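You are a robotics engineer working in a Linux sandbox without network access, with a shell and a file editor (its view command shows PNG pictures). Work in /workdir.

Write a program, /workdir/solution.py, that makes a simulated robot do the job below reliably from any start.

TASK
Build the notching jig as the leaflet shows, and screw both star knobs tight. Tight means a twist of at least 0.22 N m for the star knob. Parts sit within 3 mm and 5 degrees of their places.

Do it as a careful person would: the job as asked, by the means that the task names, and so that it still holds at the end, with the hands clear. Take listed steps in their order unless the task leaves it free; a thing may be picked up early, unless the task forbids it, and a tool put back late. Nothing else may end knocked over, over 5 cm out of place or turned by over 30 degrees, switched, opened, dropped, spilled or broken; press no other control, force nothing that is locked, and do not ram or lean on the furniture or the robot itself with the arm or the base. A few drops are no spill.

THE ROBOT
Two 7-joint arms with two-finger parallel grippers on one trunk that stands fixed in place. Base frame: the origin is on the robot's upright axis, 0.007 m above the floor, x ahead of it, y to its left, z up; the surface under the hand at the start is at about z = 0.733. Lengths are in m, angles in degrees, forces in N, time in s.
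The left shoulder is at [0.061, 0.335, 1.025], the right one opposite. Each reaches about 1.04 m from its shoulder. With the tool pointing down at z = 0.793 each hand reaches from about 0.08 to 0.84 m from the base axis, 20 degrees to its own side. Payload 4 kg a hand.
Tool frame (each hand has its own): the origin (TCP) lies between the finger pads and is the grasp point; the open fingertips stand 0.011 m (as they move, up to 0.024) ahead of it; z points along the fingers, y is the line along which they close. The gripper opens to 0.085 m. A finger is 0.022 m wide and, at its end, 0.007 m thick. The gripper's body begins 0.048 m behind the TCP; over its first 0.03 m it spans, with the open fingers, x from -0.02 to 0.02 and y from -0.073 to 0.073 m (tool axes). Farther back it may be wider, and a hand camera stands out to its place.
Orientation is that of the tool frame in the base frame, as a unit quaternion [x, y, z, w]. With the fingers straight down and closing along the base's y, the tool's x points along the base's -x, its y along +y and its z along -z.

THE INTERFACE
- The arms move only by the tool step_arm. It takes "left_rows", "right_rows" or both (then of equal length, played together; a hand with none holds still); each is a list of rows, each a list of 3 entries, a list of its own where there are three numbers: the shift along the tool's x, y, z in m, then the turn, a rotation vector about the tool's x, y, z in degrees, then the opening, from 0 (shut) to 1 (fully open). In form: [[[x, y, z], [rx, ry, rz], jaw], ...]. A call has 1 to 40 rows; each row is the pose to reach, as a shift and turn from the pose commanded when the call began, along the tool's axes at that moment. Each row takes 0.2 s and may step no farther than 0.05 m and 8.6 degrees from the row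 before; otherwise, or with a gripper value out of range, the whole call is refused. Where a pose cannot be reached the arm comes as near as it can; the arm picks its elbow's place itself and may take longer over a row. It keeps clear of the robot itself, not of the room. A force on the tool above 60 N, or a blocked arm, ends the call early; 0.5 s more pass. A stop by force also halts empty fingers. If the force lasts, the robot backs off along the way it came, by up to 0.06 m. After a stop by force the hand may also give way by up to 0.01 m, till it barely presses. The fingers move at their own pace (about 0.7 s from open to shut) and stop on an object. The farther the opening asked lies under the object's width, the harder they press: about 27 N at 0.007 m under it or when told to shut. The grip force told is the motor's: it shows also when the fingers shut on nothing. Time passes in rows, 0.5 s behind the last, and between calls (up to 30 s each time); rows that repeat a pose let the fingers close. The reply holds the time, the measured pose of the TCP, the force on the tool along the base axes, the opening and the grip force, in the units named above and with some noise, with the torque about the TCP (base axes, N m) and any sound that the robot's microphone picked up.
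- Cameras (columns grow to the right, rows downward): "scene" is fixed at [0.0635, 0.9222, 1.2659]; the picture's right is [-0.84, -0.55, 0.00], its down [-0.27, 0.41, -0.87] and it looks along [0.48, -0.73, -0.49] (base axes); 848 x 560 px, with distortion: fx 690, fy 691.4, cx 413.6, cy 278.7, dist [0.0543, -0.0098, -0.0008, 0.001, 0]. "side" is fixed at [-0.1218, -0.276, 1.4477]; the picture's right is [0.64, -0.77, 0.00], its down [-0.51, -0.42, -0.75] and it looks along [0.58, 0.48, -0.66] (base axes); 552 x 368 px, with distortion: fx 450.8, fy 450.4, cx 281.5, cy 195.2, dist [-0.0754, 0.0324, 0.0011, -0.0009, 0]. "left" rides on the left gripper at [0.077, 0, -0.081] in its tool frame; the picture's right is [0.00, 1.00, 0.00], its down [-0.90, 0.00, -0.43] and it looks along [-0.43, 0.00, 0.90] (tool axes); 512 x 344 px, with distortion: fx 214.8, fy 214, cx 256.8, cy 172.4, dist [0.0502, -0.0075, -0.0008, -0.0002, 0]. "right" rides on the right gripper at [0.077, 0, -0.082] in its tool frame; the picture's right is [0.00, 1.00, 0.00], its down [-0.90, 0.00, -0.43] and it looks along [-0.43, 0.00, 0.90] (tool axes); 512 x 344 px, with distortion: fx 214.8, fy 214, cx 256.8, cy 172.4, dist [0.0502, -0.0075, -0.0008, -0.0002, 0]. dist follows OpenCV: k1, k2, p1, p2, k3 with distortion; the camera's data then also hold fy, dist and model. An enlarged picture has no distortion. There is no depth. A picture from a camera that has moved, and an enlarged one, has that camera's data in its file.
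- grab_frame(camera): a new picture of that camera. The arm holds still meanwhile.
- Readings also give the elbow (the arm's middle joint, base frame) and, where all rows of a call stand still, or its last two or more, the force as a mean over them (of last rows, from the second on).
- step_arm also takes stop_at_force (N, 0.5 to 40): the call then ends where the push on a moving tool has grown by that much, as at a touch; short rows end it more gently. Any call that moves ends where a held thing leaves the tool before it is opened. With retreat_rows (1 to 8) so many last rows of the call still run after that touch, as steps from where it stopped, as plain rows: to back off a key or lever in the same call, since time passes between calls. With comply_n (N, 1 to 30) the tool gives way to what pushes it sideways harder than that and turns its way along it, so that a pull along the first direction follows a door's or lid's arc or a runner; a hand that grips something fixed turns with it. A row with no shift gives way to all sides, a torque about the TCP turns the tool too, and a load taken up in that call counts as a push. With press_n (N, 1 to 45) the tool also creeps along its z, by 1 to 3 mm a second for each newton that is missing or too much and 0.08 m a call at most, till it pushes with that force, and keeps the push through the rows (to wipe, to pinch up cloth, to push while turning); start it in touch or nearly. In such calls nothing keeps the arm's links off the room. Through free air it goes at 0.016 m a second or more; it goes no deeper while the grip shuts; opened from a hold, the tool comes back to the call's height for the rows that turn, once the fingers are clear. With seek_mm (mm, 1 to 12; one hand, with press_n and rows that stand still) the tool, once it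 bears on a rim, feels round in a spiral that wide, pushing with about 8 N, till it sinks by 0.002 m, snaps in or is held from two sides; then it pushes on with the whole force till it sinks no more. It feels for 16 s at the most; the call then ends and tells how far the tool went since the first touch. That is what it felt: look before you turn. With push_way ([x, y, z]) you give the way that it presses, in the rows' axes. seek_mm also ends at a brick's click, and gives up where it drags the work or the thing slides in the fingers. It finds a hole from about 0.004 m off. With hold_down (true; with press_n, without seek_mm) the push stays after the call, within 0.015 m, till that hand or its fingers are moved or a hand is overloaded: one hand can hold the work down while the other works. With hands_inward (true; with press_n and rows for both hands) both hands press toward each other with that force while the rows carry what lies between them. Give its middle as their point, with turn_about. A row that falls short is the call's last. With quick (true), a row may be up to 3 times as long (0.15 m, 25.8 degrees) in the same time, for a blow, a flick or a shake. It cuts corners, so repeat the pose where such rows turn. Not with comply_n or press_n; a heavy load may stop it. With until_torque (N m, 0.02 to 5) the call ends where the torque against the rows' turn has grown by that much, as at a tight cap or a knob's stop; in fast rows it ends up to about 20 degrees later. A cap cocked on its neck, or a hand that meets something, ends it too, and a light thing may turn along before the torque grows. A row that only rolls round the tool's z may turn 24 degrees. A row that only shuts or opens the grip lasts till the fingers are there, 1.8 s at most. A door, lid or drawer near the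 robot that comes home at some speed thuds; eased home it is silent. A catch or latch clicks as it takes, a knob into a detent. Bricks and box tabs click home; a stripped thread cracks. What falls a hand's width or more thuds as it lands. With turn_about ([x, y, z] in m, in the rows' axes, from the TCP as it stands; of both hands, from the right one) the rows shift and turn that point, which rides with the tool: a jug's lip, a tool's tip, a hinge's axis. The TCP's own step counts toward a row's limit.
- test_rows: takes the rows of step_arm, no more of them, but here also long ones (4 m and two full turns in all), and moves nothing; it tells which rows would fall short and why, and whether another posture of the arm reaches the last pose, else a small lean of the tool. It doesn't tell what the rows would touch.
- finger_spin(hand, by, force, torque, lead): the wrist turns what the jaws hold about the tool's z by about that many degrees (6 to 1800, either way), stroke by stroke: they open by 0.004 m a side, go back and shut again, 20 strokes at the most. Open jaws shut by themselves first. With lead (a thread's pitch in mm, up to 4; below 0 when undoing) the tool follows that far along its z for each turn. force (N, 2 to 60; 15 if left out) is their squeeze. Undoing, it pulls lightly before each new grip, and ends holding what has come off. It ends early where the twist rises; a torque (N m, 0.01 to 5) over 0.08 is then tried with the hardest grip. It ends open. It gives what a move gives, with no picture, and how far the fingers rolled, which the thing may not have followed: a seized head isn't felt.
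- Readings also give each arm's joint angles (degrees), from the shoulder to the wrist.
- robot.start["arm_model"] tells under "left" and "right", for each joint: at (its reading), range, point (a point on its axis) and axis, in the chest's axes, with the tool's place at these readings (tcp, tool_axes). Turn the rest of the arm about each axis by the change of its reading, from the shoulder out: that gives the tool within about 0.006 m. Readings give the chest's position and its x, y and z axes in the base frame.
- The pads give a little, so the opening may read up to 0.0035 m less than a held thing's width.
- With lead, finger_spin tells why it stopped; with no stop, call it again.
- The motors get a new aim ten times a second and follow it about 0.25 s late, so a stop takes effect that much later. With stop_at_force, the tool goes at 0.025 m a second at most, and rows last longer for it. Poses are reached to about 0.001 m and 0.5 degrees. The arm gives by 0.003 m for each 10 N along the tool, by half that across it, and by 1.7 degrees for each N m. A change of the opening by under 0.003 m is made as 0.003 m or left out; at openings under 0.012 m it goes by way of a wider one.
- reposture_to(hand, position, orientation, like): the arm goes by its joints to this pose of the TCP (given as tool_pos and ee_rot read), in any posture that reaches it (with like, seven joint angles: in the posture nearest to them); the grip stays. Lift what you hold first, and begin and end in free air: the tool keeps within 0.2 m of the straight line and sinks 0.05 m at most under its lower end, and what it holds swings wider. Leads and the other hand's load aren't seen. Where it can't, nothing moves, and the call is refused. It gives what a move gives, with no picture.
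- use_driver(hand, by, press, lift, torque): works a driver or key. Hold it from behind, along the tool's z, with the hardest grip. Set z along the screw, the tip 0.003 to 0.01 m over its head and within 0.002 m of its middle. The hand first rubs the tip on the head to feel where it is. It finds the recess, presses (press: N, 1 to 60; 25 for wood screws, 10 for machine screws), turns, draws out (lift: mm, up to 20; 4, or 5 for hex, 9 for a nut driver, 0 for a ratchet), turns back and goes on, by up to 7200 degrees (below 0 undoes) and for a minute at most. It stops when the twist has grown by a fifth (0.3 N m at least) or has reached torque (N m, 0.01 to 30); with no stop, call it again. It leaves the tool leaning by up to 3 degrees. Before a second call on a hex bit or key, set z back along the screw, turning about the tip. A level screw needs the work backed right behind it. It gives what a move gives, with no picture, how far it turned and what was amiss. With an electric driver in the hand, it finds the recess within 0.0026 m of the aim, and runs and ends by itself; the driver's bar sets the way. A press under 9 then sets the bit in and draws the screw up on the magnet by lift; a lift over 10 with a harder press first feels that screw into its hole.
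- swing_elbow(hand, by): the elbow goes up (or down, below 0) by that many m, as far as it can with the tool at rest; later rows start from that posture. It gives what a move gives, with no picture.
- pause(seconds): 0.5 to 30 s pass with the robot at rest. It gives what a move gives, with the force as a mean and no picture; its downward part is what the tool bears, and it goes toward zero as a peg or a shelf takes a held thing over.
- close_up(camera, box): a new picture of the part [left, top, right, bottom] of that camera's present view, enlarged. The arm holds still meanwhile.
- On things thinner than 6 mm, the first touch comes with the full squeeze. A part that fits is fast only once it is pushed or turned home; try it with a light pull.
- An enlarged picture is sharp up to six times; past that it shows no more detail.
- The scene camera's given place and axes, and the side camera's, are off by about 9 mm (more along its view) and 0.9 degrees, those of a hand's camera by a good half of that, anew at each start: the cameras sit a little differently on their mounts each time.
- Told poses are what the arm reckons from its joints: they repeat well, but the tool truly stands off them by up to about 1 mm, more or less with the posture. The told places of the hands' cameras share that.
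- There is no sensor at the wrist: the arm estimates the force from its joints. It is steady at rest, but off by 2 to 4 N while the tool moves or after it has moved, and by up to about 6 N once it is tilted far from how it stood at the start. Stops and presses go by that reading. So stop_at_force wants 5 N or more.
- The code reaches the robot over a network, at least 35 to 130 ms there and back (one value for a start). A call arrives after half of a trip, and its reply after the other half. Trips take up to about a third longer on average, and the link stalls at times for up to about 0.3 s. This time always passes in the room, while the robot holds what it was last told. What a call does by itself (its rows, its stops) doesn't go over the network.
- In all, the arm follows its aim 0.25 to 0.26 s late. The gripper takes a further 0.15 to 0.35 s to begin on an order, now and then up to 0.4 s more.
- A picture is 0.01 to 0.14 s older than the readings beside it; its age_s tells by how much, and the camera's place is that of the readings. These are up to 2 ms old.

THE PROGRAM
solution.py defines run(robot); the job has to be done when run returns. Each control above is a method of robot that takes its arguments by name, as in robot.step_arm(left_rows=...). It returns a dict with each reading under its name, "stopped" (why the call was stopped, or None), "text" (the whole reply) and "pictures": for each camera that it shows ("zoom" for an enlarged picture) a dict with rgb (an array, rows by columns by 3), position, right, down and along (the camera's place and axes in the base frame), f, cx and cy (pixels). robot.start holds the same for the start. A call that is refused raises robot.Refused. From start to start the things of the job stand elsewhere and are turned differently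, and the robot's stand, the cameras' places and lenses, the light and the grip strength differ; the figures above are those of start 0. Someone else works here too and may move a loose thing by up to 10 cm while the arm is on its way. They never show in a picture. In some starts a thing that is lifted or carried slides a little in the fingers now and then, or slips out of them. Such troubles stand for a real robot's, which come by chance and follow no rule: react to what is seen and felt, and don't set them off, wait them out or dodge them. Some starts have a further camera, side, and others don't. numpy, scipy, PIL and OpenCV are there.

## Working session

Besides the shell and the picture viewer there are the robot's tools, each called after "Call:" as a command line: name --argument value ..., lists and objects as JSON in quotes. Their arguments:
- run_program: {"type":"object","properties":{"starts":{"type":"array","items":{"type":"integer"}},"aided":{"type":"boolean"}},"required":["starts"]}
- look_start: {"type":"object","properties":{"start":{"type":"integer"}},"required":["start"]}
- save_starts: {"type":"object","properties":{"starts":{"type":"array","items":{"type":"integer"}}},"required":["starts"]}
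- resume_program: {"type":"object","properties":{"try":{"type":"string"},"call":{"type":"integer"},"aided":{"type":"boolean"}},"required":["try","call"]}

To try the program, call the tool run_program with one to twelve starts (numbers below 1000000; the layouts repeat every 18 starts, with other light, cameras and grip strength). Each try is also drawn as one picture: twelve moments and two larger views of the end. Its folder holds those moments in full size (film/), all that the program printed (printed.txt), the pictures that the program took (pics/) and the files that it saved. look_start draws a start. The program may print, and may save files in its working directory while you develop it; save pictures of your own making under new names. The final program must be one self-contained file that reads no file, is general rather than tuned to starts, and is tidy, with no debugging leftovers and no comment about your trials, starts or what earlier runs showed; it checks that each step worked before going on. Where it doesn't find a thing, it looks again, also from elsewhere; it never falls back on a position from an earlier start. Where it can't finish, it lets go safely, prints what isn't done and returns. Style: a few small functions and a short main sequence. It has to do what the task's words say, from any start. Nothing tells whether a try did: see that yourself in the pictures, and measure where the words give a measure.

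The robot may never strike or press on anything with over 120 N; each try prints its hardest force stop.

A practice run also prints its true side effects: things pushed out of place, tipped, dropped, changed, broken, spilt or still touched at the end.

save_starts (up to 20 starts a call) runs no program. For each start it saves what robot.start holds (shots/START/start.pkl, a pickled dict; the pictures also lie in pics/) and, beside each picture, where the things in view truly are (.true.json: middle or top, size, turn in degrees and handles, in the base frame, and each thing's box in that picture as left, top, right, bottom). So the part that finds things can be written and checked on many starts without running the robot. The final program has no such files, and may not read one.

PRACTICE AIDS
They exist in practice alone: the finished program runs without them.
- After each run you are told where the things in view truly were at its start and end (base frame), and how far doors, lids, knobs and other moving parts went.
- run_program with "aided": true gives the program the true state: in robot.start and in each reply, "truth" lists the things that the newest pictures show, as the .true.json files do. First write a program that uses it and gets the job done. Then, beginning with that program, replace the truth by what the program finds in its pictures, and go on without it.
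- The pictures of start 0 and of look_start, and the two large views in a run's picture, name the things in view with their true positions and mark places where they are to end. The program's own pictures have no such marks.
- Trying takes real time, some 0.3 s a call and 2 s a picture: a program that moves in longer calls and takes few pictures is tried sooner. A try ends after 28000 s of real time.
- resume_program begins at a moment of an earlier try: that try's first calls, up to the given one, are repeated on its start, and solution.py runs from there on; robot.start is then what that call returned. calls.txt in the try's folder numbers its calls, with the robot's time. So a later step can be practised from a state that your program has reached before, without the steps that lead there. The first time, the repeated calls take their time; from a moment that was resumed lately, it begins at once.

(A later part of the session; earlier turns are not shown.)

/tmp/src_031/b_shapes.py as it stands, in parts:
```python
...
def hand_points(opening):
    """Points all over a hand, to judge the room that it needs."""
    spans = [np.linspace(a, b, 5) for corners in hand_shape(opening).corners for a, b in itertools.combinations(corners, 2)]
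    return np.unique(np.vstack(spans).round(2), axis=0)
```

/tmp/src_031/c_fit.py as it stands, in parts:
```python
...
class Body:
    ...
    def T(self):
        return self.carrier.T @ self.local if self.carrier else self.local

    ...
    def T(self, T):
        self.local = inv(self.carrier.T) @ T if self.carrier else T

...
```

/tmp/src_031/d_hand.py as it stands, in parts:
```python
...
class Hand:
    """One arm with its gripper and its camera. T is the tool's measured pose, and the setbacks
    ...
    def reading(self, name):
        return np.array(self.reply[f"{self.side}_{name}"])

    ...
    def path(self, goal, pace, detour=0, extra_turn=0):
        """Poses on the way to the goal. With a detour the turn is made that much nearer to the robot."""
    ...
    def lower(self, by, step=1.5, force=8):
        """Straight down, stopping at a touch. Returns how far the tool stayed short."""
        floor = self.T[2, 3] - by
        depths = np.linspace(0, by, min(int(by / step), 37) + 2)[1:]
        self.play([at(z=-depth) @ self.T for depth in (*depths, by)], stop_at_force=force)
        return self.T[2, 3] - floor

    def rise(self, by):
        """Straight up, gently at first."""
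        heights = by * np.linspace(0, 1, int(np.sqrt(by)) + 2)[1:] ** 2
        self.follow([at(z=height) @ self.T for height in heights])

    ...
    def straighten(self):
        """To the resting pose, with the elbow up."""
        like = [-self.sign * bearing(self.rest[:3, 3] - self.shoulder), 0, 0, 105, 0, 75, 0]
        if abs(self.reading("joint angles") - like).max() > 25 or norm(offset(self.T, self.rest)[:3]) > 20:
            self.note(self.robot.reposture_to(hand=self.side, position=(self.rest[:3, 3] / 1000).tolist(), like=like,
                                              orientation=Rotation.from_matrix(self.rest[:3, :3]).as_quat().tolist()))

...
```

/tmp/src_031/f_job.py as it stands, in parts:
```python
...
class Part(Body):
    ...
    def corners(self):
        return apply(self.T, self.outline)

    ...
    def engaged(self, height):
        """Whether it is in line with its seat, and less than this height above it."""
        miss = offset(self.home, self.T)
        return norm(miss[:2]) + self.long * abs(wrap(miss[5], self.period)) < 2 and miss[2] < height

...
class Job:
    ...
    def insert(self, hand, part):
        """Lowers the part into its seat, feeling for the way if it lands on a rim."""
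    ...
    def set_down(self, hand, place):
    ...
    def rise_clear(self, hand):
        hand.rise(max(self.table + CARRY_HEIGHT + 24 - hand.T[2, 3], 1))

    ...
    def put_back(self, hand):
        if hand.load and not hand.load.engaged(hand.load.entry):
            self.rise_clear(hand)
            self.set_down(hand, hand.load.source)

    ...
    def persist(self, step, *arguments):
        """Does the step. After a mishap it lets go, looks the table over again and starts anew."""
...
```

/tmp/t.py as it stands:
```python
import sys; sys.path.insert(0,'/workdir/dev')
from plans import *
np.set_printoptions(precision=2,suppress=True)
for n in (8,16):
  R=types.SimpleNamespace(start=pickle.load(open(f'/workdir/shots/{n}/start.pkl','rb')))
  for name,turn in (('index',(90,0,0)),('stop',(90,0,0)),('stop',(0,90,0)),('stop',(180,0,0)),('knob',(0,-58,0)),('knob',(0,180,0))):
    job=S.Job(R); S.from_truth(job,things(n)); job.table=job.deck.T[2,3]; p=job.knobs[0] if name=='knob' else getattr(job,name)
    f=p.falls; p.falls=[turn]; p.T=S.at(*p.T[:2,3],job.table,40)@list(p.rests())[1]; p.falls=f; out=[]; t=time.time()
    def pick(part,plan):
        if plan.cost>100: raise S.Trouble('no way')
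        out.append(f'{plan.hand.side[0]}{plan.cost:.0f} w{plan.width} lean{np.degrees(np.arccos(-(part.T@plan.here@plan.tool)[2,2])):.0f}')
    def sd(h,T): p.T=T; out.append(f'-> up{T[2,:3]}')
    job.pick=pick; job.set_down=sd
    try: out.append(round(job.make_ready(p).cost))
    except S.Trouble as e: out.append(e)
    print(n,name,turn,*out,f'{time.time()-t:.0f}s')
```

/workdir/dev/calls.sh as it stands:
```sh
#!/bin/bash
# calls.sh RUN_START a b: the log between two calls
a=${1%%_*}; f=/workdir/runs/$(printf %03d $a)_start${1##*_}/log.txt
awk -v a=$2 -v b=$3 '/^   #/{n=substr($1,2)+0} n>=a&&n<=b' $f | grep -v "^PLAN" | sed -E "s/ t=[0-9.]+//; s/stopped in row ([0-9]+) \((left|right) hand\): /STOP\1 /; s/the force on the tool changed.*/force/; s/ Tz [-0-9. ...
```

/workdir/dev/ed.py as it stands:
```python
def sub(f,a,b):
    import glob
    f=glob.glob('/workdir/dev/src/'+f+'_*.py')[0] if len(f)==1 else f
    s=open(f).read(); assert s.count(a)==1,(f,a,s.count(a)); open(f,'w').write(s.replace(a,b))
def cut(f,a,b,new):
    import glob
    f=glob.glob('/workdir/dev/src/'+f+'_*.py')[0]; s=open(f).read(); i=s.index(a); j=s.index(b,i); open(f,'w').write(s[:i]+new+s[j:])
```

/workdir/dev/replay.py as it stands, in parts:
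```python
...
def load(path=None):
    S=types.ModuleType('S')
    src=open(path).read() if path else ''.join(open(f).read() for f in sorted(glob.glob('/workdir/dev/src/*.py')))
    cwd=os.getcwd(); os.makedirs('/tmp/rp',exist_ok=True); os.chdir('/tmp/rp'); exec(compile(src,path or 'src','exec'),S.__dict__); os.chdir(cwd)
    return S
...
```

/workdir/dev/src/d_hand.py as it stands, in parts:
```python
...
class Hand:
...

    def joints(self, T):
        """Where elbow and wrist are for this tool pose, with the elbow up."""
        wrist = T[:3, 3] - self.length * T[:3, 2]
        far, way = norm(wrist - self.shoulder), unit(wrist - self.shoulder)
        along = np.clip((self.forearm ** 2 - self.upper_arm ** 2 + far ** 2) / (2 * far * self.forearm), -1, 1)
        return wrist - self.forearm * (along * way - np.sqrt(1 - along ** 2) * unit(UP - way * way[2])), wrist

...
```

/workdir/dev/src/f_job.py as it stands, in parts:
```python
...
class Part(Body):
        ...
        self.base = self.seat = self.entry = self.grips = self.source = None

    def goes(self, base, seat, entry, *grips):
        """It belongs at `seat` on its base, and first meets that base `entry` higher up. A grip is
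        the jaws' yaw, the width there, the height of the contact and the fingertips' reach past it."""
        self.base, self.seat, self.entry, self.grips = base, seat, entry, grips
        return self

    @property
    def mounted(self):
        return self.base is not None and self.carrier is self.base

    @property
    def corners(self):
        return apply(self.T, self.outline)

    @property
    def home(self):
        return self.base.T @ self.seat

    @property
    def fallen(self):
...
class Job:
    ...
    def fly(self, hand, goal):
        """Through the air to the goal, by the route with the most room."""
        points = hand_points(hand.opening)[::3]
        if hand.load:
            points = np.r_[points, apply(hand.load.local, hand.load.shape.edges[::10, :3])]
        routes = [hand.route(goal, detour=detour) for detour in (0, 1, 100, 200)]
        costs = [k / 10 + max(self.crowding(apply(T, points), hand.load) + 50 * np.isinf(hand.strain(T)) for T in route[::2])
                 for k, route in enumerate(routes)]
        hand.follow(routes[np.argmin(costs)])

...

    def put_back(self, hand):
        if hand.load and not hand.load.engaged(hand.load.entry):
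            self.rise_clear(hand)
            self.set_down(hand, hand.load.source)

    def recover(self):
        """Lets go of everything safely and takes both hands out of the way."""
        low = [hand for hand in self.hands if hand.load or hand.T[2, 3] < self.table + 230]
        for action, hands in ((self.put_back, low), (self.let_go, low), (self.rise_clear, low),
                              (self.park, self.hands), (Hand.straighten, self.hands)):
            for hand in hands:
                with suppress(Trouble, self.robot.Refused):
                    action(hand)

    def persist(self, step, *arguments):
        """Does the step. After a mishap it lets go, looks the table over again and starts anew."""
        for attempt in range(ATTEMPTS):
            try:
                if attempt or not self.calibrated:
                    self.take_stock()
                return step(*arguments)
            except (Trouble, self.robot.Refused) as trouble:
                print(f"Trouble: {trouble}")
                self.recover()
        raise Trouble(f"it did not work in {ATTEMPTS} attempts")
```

```bash
cd /workdir && python3 - <<'E'
import sys; sys.path.insert(0,'dev')
from ed import *
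sub('f','''        points = hand_points(hand.opening)[::3]
        if hand.load:
''','''        if hand.load and not hand.load.long and hand.overbent:
            hand.rise(150)
            hand.straighten()
        points = hand_points(hand.opening)[::3]
        if hand.load:
''')
sub('d','''    def joints(self, T):''','''    @property
    def overbent(self):
        """Whether the wrist has gone past straight, so that it does not roll as expected."""
        return self.reading("joint angles")[5] < -10

    def joints(self, T):''')
cut('f','    def put_back(','    def persist(','''    def put_back(self, hand):
        if hand.load and not hand.load.engaged(hand.load.entry):
            self.rise_clear(hand)
            self.set_down(hand, hand.load.source)

    def land(self, hand):
        """Lowers what is still held till it rests on something."""
        if hand.load:
            hand.lower(max(hand.load.corners[:, 2].min() - self.table, 1), 3)

    def recover(self):
        """Lets go of everything safely and takes both hands out of the way."""
        low = [hand for hand in self.hands if hand.load or hand.T[2, 3] < self.table + 230]
        for action, hands in ((self.put_back, low), (self.land, low), (self.let_go, low), (self.rise_clear, low),
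                              (self.park, self.hands), (Hand.straighten, self.hands)):
            for hand in hands:
                with suppress(Trouble, self.robot.Refused):
                    action(hand)

''')
E
dev/calls.sh 27_18 318 335 150 | grep -v " step [lr] .*\]$" | cut -c1-150 | grep -v "^ #3[12][0-9] step" ; for p in washer star stop; do timeout 170 python3 dev/ready.py $p 12 | sed -E 's/ [0-9]+s//g'; done
```

```text
 tried washer 5 0.98[537. -95. 756.][-0. -0. 1.] 0.97[537. -95. 756.][-0. 0. 1.]
 tried washer 2 0.41[516. -143. 756.][-0. 0. 1.] 0.40[556. -46. 756.][-0. 0. 1.]
SEARCH [washer] call 319
 tried washer 10 0.89[689. 29. 733.][0. -0. 1.] 0.87[689. 29. 733.][0. 0. 1.]
INSPECT [washer] call 319
 #320 repo r -> [329.9 -500.1 1060.2] F [1.1, 0.7, -1.0] w 85.3 0.1 q [-20, 2, 13, 102, 0, 76, 3] 
 tried washer 2 0.45[688. 29. 733.][0. 0. 1.] 0.43[688. 28. 733.][0. 0. 1.]
 tried washer 6 0.51[690. 35. 746.][0.57 0.04 0.82] 0.49[688. 36. 744.][-0.64 0.01 0.76]
 tried washer 6 0.74[691. 35. 747.][-0.66 0.04 0.75] 0.57[690. 35. 744.][0.59 0.06 0.8]
 tried washer 3 0.65[294. 94. 753.][-0. -0. 1.] 0.64[294. 94. 753.][-0. -0. 1.]
 tried washer 6 0.86[294. 95. 754.][0.02 -0.02 1.] 0.85[294. 95. 754.][0. -0.01 1.]
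 tried washer 6 0.89[294. 94. 754.][-0.07 -0.1 0.99] 0.86[294. 95. 754.][0. 0. 1.]
 tried washer 6 0.30[266. 110. 792.][-0.83 0.05 0.55] 0.27[267. 109. 795.][0.87 0. 0.49]
MOUNT [washer] call 328
 plan 10.06 left [3.2 0. -24.9 0. -20. 0.] 0.0
PICK [washer] call 328
 fit [washer] 1 r4 q=0.88 [0.26 0.57 -0.82 -3.05 -5.91 0.93] @ [293.65 93.91 753.41] 162.22
 #331 step l 5r [20.15 -1.65 70.85] [2.5 -6. -1.7] -> [295.8 93.2 792.2] F [0.4, 2.1, 1.8] w 35.9 0.0 q [34, 40, -7, 109, -4, 51, -19] 
 fit [washer] 1 r2 q=0.92 [0.15 -0.11 -0.12 -0. 0. -0.89] @ [293.54 94.06 753.29] 161.34
 #333 step l 3r [0.52 -0.06 -0.48] [0.1 0.2 0.7] -> [296.7 92.8 792.5] F [-0.8, 0.6, 1.4] w 35.9 0.1 q [34, 40, -7, 108, -4, 51, -19] 
 #334 step l 6r [4.94 0.05 13.42] [0. 0. -0.] {stop_at_force: 8} -> [296.5 93. 778.] F [1.2, 2.3, 2.4] w 35.9 0.1 q [34, 42, -7, 109, -3, 49, -19] 
 #335 step l 3r [0. 0. 0.] [0. 0. -0.] -> [297.6 93.4 780.6] F [2.4, 2.9, 7.7] w 0.0 22.1 q [34, 41, -7, 109, -4, 48, -18] 
TROUBLE the fingers missed the washer 335
RECOVER [] call 335
0:(367,65)D r0 ok5 | 1:(622,-19) r0 ok1 | 2:(778,44) r0 FAIL there is no  | 3:(621,-28) r0 ok3 | 4:(504,-46)D r0 DRAGr ok5 | 5:(758,66) r0 FAIL there is no  | 6:(537,169) r0 ok2 | 7:(538,104) r0 ok1 | 8:(509,-10) r0 ok1 | 9:(314,19)D r0 ok5 | 10:(599,143) r0 ok2 | 11:(384,44)D r0 DRAGl ok5
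0:(302,21) r0 ok0 | 1:(478,7) r0 ok10 | 2:(637,39) r1 DRAGl DRAGr DRAGl DRAGr DRAGl FAIL the star kno | 3:(443,-137) r0 ok1 | 4:(497,65)D r2 DRAGr DRAGr DRAGr DRAGr DRAGr FAIL the star kno | 5:(578,288) r0 ok2 | 6:(407,206)D r0 ok1 | 7:(436,83) r0 ok0 | 8:(420,-93) r2 DRAGl DRAGl DRAGl DRAGl DRAGl FAIL the star kno | 9:(318,-5)D r2 DRAGl DRAGr DRAGr DRAGr DRAGr FAIL the star kno | 10:(495,85) r0 ok0 | 11:(443,-28) r1 DRAGl DRAGl DRAGl DRAGl DRAGl FAIL the star kno
0:(380,226)D r0 ok0 | 1:(550,-17) r1 Rl1 Rl0 ok0 | 2:(669,-64) r1 Rr0 ok1 | 3:(653,-27) r0 ok2 | 4:(435,54)D r3 Rl5 Rl3 ok0 | 5:(623,-21) r0 ok2 | 6:(493,-11) r2 Rl0 ok1 | 7:(410,33) r0 ok0 | 8:(401,-169) r2 Rr0 ok0 | 9:(339,21)D r2 Rr1 ok0 | 10:(596,291) r0 ok2 | 11:(566,276) r1 Rl1 ok0
```

```bash
cd /workdir; ls dev dev/src; wc -l dev/src/*; cat dev/build.sh
```

```text
dev:
build.sh
calls.sh
colors.py
dims.py
dims2.py
dims3.py
ed.py
findtest.py
ins.sh
lg.sh
lib0.py
lib1.py
loads.py
loads1.pkl
loads2.pkl
loadtest.py
plans.py
ready.py
replay.py
rv.py
sheet.py
show.py
src
state.py
survey.py
sv.pkl
sv.py
tail_aided.py
tail_drop.py
tail_log.py
tail_state.py
tail_x.py
tr.py
truth.py
v1fit.pkl
views0.pkl
views1.pkl
vis.py

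dev/src:
a_geometry.py
b_shapes.py
c_fit.py
d_hand.py
e_find.py
f_job.py
g_main.py
  156 dev/src/a_geometry.py
   99 dev/src/b_shapes.py
  204 dev/src/c_fit.py
  209 dev/src/d_hand.py
   51 dev/src/e_find.py
  699 dev/src/f_job.py
   15 dev/src/g_main.py
 1433 total
#!/bin/bash
cd /workdir; cat dev/src/*.py > solution.py; for t in "$@"; do cat dev/tail_$t.py >> solution.py; done; python3 -m py_compile solution.py && rm -rf __pycache__
```

```bash
cd /workdir; cat dev/src/a_geometry.py dev/src/b_shapes.py dev/src/c_fit.py
```

```text
"""Builds the notching jig in the leaflet's order and tightens its star knobs.

The parts are found by their outlines on the blue table and measured by fitting their edges in
the hand cameras' pictures. Poses are 4 x 4 matrices in the base frame; all lengths are in mm.
"""
import itertools
from collections import namedtuple
from contextlib import suppress
from functools import lru_cache
from operator import itemgetter

import cv2
import numpy as np
from numpy.linalg import inv, norm
from scipy.spatial import ConvexHull
from scipy.spatial.distance import cdist
from scipy.spatial.transform import Rotation

UP = np.array([0.0, 0.0, 1.0])
FIRST = itemgetter(0)
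TABLE_COLOUR = np.array([72.0, 92.0, 112.0])
CELL = 2
GRID = np.dstack(np.mgrid[120:1040:CELL, -480:800:CELL])  # where the parts are looked for
LEANS = range(-40, 41, 10)  # degrees by which a hand may lean on a part
CARRY_HEIGHT = 108  # above the table
LEAD = 1.25  # of the studs' thread
STROKE = 144  # degrees that a knob is turned with one grip
TIGHT = 0.22  # N m
ATTEMPTS = 6  # at any one step
SURE = 0.72  # share of a part's edges that has to show to leave no doubt

# Tones: the least and the most blueness, redness and brightness (the table's is about 0.8).
ANY = (-1.0, -1.0, 0.0), (1.0, 1.0, 99.0)
PALE = (-1.0, -1.0, 0.85), (0.08, 0.2, 99.0)
YELLOW = (-1.0, -1.0, 0.6), (-0.21, 0.2, 99.0)
GREY = (-0.14, -1.0, 0.6), (0.1, 0.04, 99.0)
DARK = (-1.0, -1.0, 0.0), (0.11, 0.27, 1.05)
RED = (-1.0, 0.27, 0.0), (0.0, 1.0, 99.0)


class Trouble(Exception):
    """A step did not work out."""


# ---------------------------------------------------------------- poses

def pose(shift=(0, 0, 0), turn=(0, 0, 0)):
    """The pose with this shift and this rotation vector (degrees)."""
    T = np.eye(4)
    T[:3, :3] = cv2.Rodrigues(np.radians(np.array(turn, float)))[0]
    T[:3, 3] = shift
    return T


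def at(x=0, y=0, z=0, yaw=0):
    return pose((x, y, z), (0, 0, yaw))


def offset(A, B):
    """Shift and rotation vector that lead from A to B, along A's axes."""
    T = inv(A) @ B
    return np.r_[T[:3, 3], Rotation.from_matrix(T[:3, :3]).as_rotvec(degrees=True)]


def apply(T, points):
    return np.asarray(points, float) @ T[:3, :3].T + T[:3, 3]


def wrap(angle, period=360):
    return (angle + period / 2) % period - period / 2


def bearing(v):
    return np.degrees(np.arctan2(v[1], v[0]))


def unit(v):
    return v / np.maximum(norm(v, axis=-1, keepdims=True), 1e-9)


# ---------------------------------------------------------------- shapes

class Shape:
    """Convex solids, with points and tangents along the edges that show in a picture."""

    def __init__(self):
        self.solids, self.corners, self.posts = [], [], []
        self.edges = np.zeros((0, 6))

    def solid(self, corners):
        self.corners.append(np.array(list(corners), float))
        self.solids.append(np.unique(ConvexHull(self.corners[-1]).equations.round(5), axis=0))
        return self

    def line(self, *points):
        for a, b in zip(np.array(points, float), np.array(points[1:], float)):
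            n = int(norm(b - a) / 0.713) + 1
            along = a + np.outer((np.arange(n) + 0.5) / n, b - a)
            self.edges = np.r_[self.edges, np.c_[along, np.tile(unit(b - a), (n, 1))]]
        return self

    def loop(self, *points):
        return self.line(*points, points[0])

    def ring(self, x, y, z, r):
        return self.loop(*circle(x, y, z, r, 48))

    def post(self, x, y, z0, z1, r):
        self.posts.append((x, y, z0, z1, r))
        return self.solid(np.r_[circle(x, y, z0, r, 10), circle(x, y, z1, r, 10)])

    def block(self, xs, ys, zs):
        return self.solid(itertools.product(xs, ys, zs))

    def profile(self, outline, width):
        """The edges of an outline in x and z that is drawn out along y."""
        for y in (-width / 2, width / 2):
            self.loop(*[(x, y, z) for x, z in outline])
        ways = unit(np.roll(outline, -1, axis=0) - np.array(outline, float))
        for (x, z), before, after in zip(outline, np.roll(ways, 1, axis=0), ways):
            if before @ after < 0.87:
                self.line((x, -width / 2, z), (x, width / 2, z))
        return self

    def edges_from(self, eye):
        """All edges, with the flanks of the posts as this eye sees them."""
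        edges = [self.edges]
        for x, y, z0, z1, r in self.posts:
            way = eye[:2] - (x, y)
            spread = np.arccos(min(1, r / norm(way)))
            for a in np.radians(bearing(way)) + np.array([-spread, spread]):
                edges.append([(x + r * np.cos(a), y + r * np.sin(a), z, 0, 0, 1)
                              for z in np.linspace(z0, z1, int((z1 - z0) / 0.713) + 1)])
        return np.vstack(edges)

    def hides(self, points, eye):
        """Which points cannot be seen from the eye (all in the shape's own frame)."""
        hidden = np.zeros(len(points), bool)
        rays = unit(eye - points)
        for planes in self.solids:
            rate = rays @ planes[:, :3].T + 1e-9
            meets = -(points @ planes[:, :3].T + planes[:, 3]) / rate
            enters = np.where(rate < 0, meets, 0).max(axis=1).clip(0)
            hidden |= np.where(rate > 0, meets, np.inf).min(axis=1) - enters > 0.7
        return hidden

    def distance(self, points):
        """About how far each point lies outside the shape."""
        return np.min([(points @ s[:, :3].T + s[:, 3]).max(axis=1) for s in self.solids], axis=0)


def circle(x, y, z, r, n):
    a = np.arange(n) * 2 * np.pi / n
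    return np.c_[x + r * np.cos(a), y + r * np.sin(a), np.full(n, z)]


def slab(length, width, z0, z1):
    x, y = length / 2, width / 2
    return Shape().profile([(-x, z0), (x, z0), (x, z1), (-x, z1)], width).block((-x, x), (-y, y), (z0, z1))


def hump(half, foot, top):
    side = [(half, foot), (22, foot + 0.8 * (top - foot)), (10, top)]
    return side + [(-x, z) for x, z in side[::-1]]


def deck_shape():
    shape = slab(300, 170, 8, 20).loop((48.7, 27.5, 20), (55.3, 27.5, 20), (55.3, 68.5, 20), (48.7, 68.5, 20))
    for side in (-1, 1):
        shape.line((0.45 * side, -85, 20), (0.45 * side, 85, 20))
        shape.post(125 * side, 58, 20, 71.5, 4).ring(125 * side, 58, 73.2, 3)
        shape.post(100 * side, -70, 20, 32.8, 4).ring(100 * side, -70, 20, 4).ring(100 * side, -70, 32.8, 4)
    return shape


def index_shape():
    shape = slab(40, 6, 1, 17).block((-19, 19), (-2, 2), (0, 18))
    for z in (0, 18):
        shape.loop((-19, -2, z), (19, -2, z), (19, 2, z), (-19, 2, z))
    return shape


def fence_shape():
    top, ys = hump(41, 42, 62), (-10, 10)
    outline = [(-150, 0), (48, 0), (48, 12.6), (56, 12.6), (56, 0), (150, 0), (150, 42), *top,
               (-52.5, 42), (-52.5, 34), (-83.5, 34), (-83.5, 42), (-150, 42)]
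    shape = Shape().profile(outline, 20).ring(-125, 0, 42, 4.5).ring(125, 0, 42, 4.5)
    shape.block((-150, -83.5), ys, (0, 42)).block((-84, -52), ys, (0, 34)).block((-52.5, 150), ys, (0, 42))
    return shape.solid((x, y, z) for x, z in top for y in ys)


def bridge_shape():
    top, ys = hump(40, 24, 38), (-9, 9)
    shape = Shape().profile([(-150, 0), (150, 0), (150, 24), *top, (-150, 24)], 18)
    shape.ring(-100, 0, 24, 4.25).ring(100, 0, 24, 4.25).block((-150, 150), ys, (0, 24))
    return shape.solid((x, y, z) for x, z in top for y in ys)


def stop_shape():
    side, ys = [(10.4, 30.2), (10.4, 0.3), (20.2, 0.3), (20.2, 47.7)], (-14.7, 14.7)
    shape = Shape().profile(side + [(-x, z) for x, z in side[::-1]], 29.4).block((-20.2, 20.2), ys, (30.2, 47.7))
    return shape.block((-20.2, -10.4), ys, (0.3, 47.7)).block((10.4, 20.2), ys, (0.3, 47.7))


def washer_shape():
    return Shape().post(0, 0, 0, 3, 12).ring(0, 0, 0, 12).ring(0, 0, 3, 12).ring(0, 0, 3, 4.3)


def knob_shape():
    shape = Shape().post(0, 0, 0, 13, 9.1).ring(0, 0, 0, 9.1).ring(0, 0, 25.4, 6)
    rims = [circle(0, 0, z, 17 + 2.85 * np.cos(np.arange(50) * np.pi / 5), 50) for z in (13.2, 24.7)]
    for lobe in range(0, 50, 10):
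        shape.solid(rim[(lobe + k) % 50] for rim in rims for k in (-5, -1, 0, 1, 5, 25))
    return shape.loop(*rims[0]).loop(*rims[1])


def holder_shape():
    shape = slab(160, 80, 0, 14).loop((51, -21, 14), (59, -21, 14), (59, 21, 14), (51, 21, 14))
    return shape.post(-52, 0, 14, 24, 8).post(2, 0, 14, 24, 8)


def leaflet_shape():
    """The leaflet on its stand, leaning back along y."""
    shape = Shape().loop((-210, -96, 0), (210, -96, 0), (210, 38, 265), (-210, 38, 265))
    return shape.solid((x, y, z) for x in (-210, 210) for y, z in ((-96, 0), (96, 0), (38, 265)))


def fingertips(opening):
    """How far the fingertips stand ahead of the TCP."""
    return np.sqrt(57.15 ** 2 - (opening / 2 - 6) ** 2) - 33.15


def gripper_shape(opening):
    shape, y, z = Shape(), opening / 2, fingertips(opening)
    for side in (-1, 1):
        shape.block((-11.5, 11.5), (side * (y - 0.5), side * (y + 8.5)), (z - 40, z + 0.3))
        shape.solid((x, side * (y + out), z - back) for x in (-9, 9) for out, back in ((5, 2), (15, 12), (18, 45), (5, 45)))
        knuckle = [(y - 1, z - 39), (y + 22, z - 39), (y + 34, z - 52), (73, -66), (50, -90), (5, -90)]
        shape.solid((x, side * out, along) for x in (-21, 21) for out, along in knuckle)
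    return shape.solid((side * x, y, z) for side in (-1, 1) for x, z in ((11, -48), (24, -55), (24, -90)) for y in (-40, 40))


@lru_cache
def hand_shape(opening):
    """The gripper with its camera and the wrist."""
    return gripper_shape(opening).block((55, 110), (-24, 24), (-115, -66)).block((-70, 100), (-48, 48), (-310, -100))


@lru_cache
def hand_points(opening):
    """Points all over a hand, to judge the room that it needs."""
    spans = [np.linspace(a, b, 5) for corners in hand_shape(opening).corners for a, b in itertools.combinations(corners, 2)]
    return np.unique(np.vstack(spans).round(2), axis=0)


# ---------------------------------------------------------------- measuring by edges

class Body:
    """Something whose pose T can be fitted: a part, a hand's stance, or a camera on its hand.
    A body that is attached to a carrier moves with it."""

    def __init__(self, T, shape=None, name=""):
        self.local, self.carrier, self.shape, self.name = T, None, shape, name

    @property
    def T(self):
        return self.carrier.T @ self.local if self.carrier else self.local

    @T.setter
    def T(self, T):
        self.local = inv(self.carrier.T) @ T if self.carrier else T

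    def attach(self, carrier):
        T, self.carrier = self.T, carrier
        self.T = T

    def gap(self, points):
        return self.shape.distance(apply(inv(self.T), points)).min()

    def hides(self, points, eye):
        back = inv(self.T)
        return self.shape.hides(apply(back, points), apply(back, eye))


class View:
    """A hand camera's picture. The hand's stance carries the fingers' shape."""

    def __init__(self, picture, stance, mount):
        self.stance, self.mount = stance, mount
        self.f, self.middle = picture["f"], np.array([picture["cx"], picture["cy"]])
        self.rgb = balanced(picture["rgb"].astype(np.float32))

    @property
    def camera(self):
        return self.stance.T @ self.mount.T

    def project(self, points):
        p = apply(inv(self.camera), points)
        return self.middle + self.f * p[..., :2] / np.maximum(p[..., 2:], 1)

    def shows(self, points, others=(), rim=4):
        """Which points lie in the picture, hidden by neither the fingers nor the others."""
        px = self.project(points)
        seen = np.all((px > rim) & (px < np.array(self.rgb.shape[1::-1]) - 1 - rim), axis=1)
        for body in (self.stance, *others):
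            seen[seen] = ~body.hides(points[seen], self.camera[:3, 3])
        return seen


def blueness(rgb):
    return (rgb[..., 2] - rgb[..., 0]) / (rgb[..., 2] + rgb[..., 0] + 6)


def balanced(rgb):
    """The picture without its colour cast, as judged by the table."""
    table = (blueness(cv2.blur(rgb, (5, 5))) > 0.09) & (rgb[..., 2] > 45)
    if table.mean() < 0.03:
        return rgb
    gain = TABLE_COLOUR / np.median(rgb[table], axis=0)
    return rgb * (gain / gain[1]).astype(np.float32)


def like_table(rgb):
    return np.clip((blueness(rgb) - 0.08) / 0.07, 0, 1)


def sample(image, px):
    px = px.astype(np.float32)
    return cv2.remap(image, px[..., 0], px[..., 1], cv2.INTER_LINEAR, borderMode=cv2.BORDER_REPLICATE)


class Edges:
    """The visible edge points of a part in a view, and the contrast found across each of them."""

    def __init__(self, view, part, scene, reach):
        self.view, self.part = view, part
        eye = view.camera[:3, 3]
        edges = part.shape.edges_from(apply(inv(part.T), eye))
        edges = edges[view.shows(apply(part.T, edges[:, :3]))]
        edges = edges[::len(edges) // 500 + 1]
        edges = edges[view.shows(apply(part.T, edges[:, :3]), {part, *scene})]
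        self.points = edges[:, :3]
        if len(edges) == 0:
            return
        world, tangents = apply(part.T, self.points), edges[:, 3:] @ part.T[:3, :3].T
        self.px = view.project(world)
        along = unit(view.project(world + 0.1 * tangents) - self.px)
        self.normals = along[:, ::-1] * (1, -1)
        self.scale = view.f / apply(inv(view.camera), world)[:, 2]
        span = np.ceil(reach * np.median(self.scale)) + 4
        self.steps = np.arange(-span, span + 0.1, 0.5)
        across = self.px[:, None] + self.steps[:, None] * self.normals[:, None]
        colours = np.mean([sample(view.rgb, across + k * along[:, None]) for k in (-1.5, -0.5, 0.5, 1.5)], axis=0)
        colours = cv2.GaussianBlur(colours, (9, 1), 1.4)
        self.slope = norm(np.gradient(colours, 0.5, axis=1), axis=2)
        contrast = self.slope / (norm(colours, axis=2) + 40)
        peaks = (self.slope >= np.roll(self.slope, 1, 1)) & (self.slope > np.roll(self.slope, -1, 1))
        peaks[:, :2] = peaks[:, -2:] = False
        self.merit = peaks * contrast ** 2 / (contrast ** 2 + 0.04 ** 2) * self.plausible(world, colours, scene)

    def plausible(self, world, colours, scene):
        """Favours steps that have the table on just the side where the model has it."""
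        eye = self.view.camera[:3, 3]
        aside = self.normals @ self.view.camera[:3, :2].T * np.maximum(0.8, 1.2 / self.scale)[:, None]
        table = like_table(colours)
        merit = 1.0
        for sign in (-1, 1):
            behind = eye + 1.5 * (world + sign * aside - eye)
            covered = np.any([body.hides(behind, eye) for body in {self.part, *scene}], axis=0)
            seen = table[:, np.clip(np.arange(len(self.steps)) + sign * 5, 0, len(self.steps) - 1)]
            merit = merit * np.where(covered[:, None], 1 - 0.7 * seen, 0.4 + 0.6 * seen)
        return merit

    def match(self, reach):
        """For each point: how many pixels off the best step near it lies, and its merit."""
        now = ((self.view.project(apply(self.part.T, self.points)) - self.px) * self.normals).sum(axis=1)
        spread = np.maximum(reach * self.scale, 1.5)[:, None]
        rows = np.arange(len(now))
        k = np.argmax(self.merit * np.exp(-((self.steps - now[:, None]) / spread) ** 2), axis=1)
        k = k.clip(1, len(self.steps) - 2)
        a, b, c = (self.slope[rows, k + i] for i in (-1, 0, 1))
        fine = (0.25 * (a - c) / np.minimum(a - 2 * b + c, -1e-6)).clip(-0.5, 0.5)
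        return self.steps[k] + fine - now, self.merit[rows, k]

    def rates(self, free):
        """How the points move across their edges, in pixels, as each free body shifts and turns."""
        camera, world = self.view.camera, apply(self.part.T, self.points)
        p = apply(inv(camera), world)
        pull = np.c_[self.normals, -(self.normals * p[:, :2]).sum(axis=1) / p[:, 2]]
        pull = pull @ camera[:3, :3].T * (self.view.f / p[:, 2:])
        frames = {self.part: (self.part.T, 1), self.view.stance: (self.view.stance.T, -1), self.view.mount: (camera, -1)}
        J = np.zeros((len(p), len(free), 6))
        for i, body in enumerate(free):
            if body in frames:
                T, sign = frames[body]
                own = sign * pull @ T[:3, :3]
                J[:, i] = np.c_[own, np.radians(np.cross(apply(inv(T), world), own))]
        return J.reshape(len(p), -1)


def fit(views, parts, free, reach, scene=()):
    """Moves the free bodies ({body: leeway in its six ways}) till the parts' edges lie on those
    in the pictures, looking `reach` mm to each side. Returns how well they agree then."""
    before = {body: body.T for body in free}
    stiffness = 1 / np.concatenate([np.array(v, float) for v in free.values()]) ** 2
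    while True:
        found = [Edges(view, part, (*parts, *scene), 1.5 * reach) for view in views for part in parts]
        found = [edges for edges in found if len(edges.points)]
        for _ in range(8):
            H = np.diag(stiffness)
            g = stiffness * np.concatenate([offset(body.T, before[body]) for body in free])
            for edges in found:
                miss, merit = edges.match(reach)
                weight = merit / (1 + (miss / np.maximum(reach * edges.scale, 1)) ** 2) ** 2
                weight /= np.maximum(reach * edges.scale / 2, 1.2) ** 2
                J = edges.rates(free)
                H, g = H + J.T @ (J * weight[:, None]), g + J.T @ (weight * miss)
            for body, step in zip(free, np.linalg.solve(H, g).reshape(-1, 6)):
                body.T = body.T @ pose(step[:3], step[3:])
            reach *= 0.85
        if reach < 0.3:
            return agreement(views, parts, scene)


def agreement(views, parts, scene=()):
    """The share of edge points that lie on edges in the pictures, both along and across the parts."""
    met, counted = np.zeros(3), np.full(3, 2.0)
    for view, part in itertools.product(views, parts):
        edges = Edges(view, part, (*parts, *scene), 0.5)
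        if len(edges.points):
            miss, merit = edges.match(0.3)
            weights = abs(unit(edges.rates([part])[:, :3]))
            met += ((abs(miss) < np.maximum(1, 0.3 * edges.scale)) & (merit > 0.15)) @ weights
            counted += weights.sum(axis=0)
    return 2 / (counted / (met + 0.01))[:2].sum()


def best_of(options):
    """Of several (agreement, pose), the one that agrees best."""
    return max(options, key=FIRST, default=(0, None))


def follow_slide(views, part, across, scene):
    """Follows a held part that has sunk, shifted or, least likely, turned between the pads,
    which face `across` it. Returns how well it agrees with the views then."""
    start, still, sunk = part.T, agreement(views, [part], scene), []
    if still > 0.85:
        return still
    for drop in np.arange(-6, 30, 0.5):
        part.T = at(z=-drop) @ start
        sunk.append((agreement(views, [part], scene), part.T))
    options = [(still + 0.15, start), best_of(sunk)]
    for part.T, reach, turn in ((options[1][1], 1, 0), (options[1][1], 4, 5), (start, 4, 0), (start, 4, 5), (start, 8, 5)):
        share = fit(views, [part], {part: np.r_[3 - 2.5 * across, 0.03 + turn * (across + 0.1)]}, reach, scene)
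        options.append((share - 0.15 * (turn > 0), part.T))
    share, part.T = best_of(options)
    return share
```

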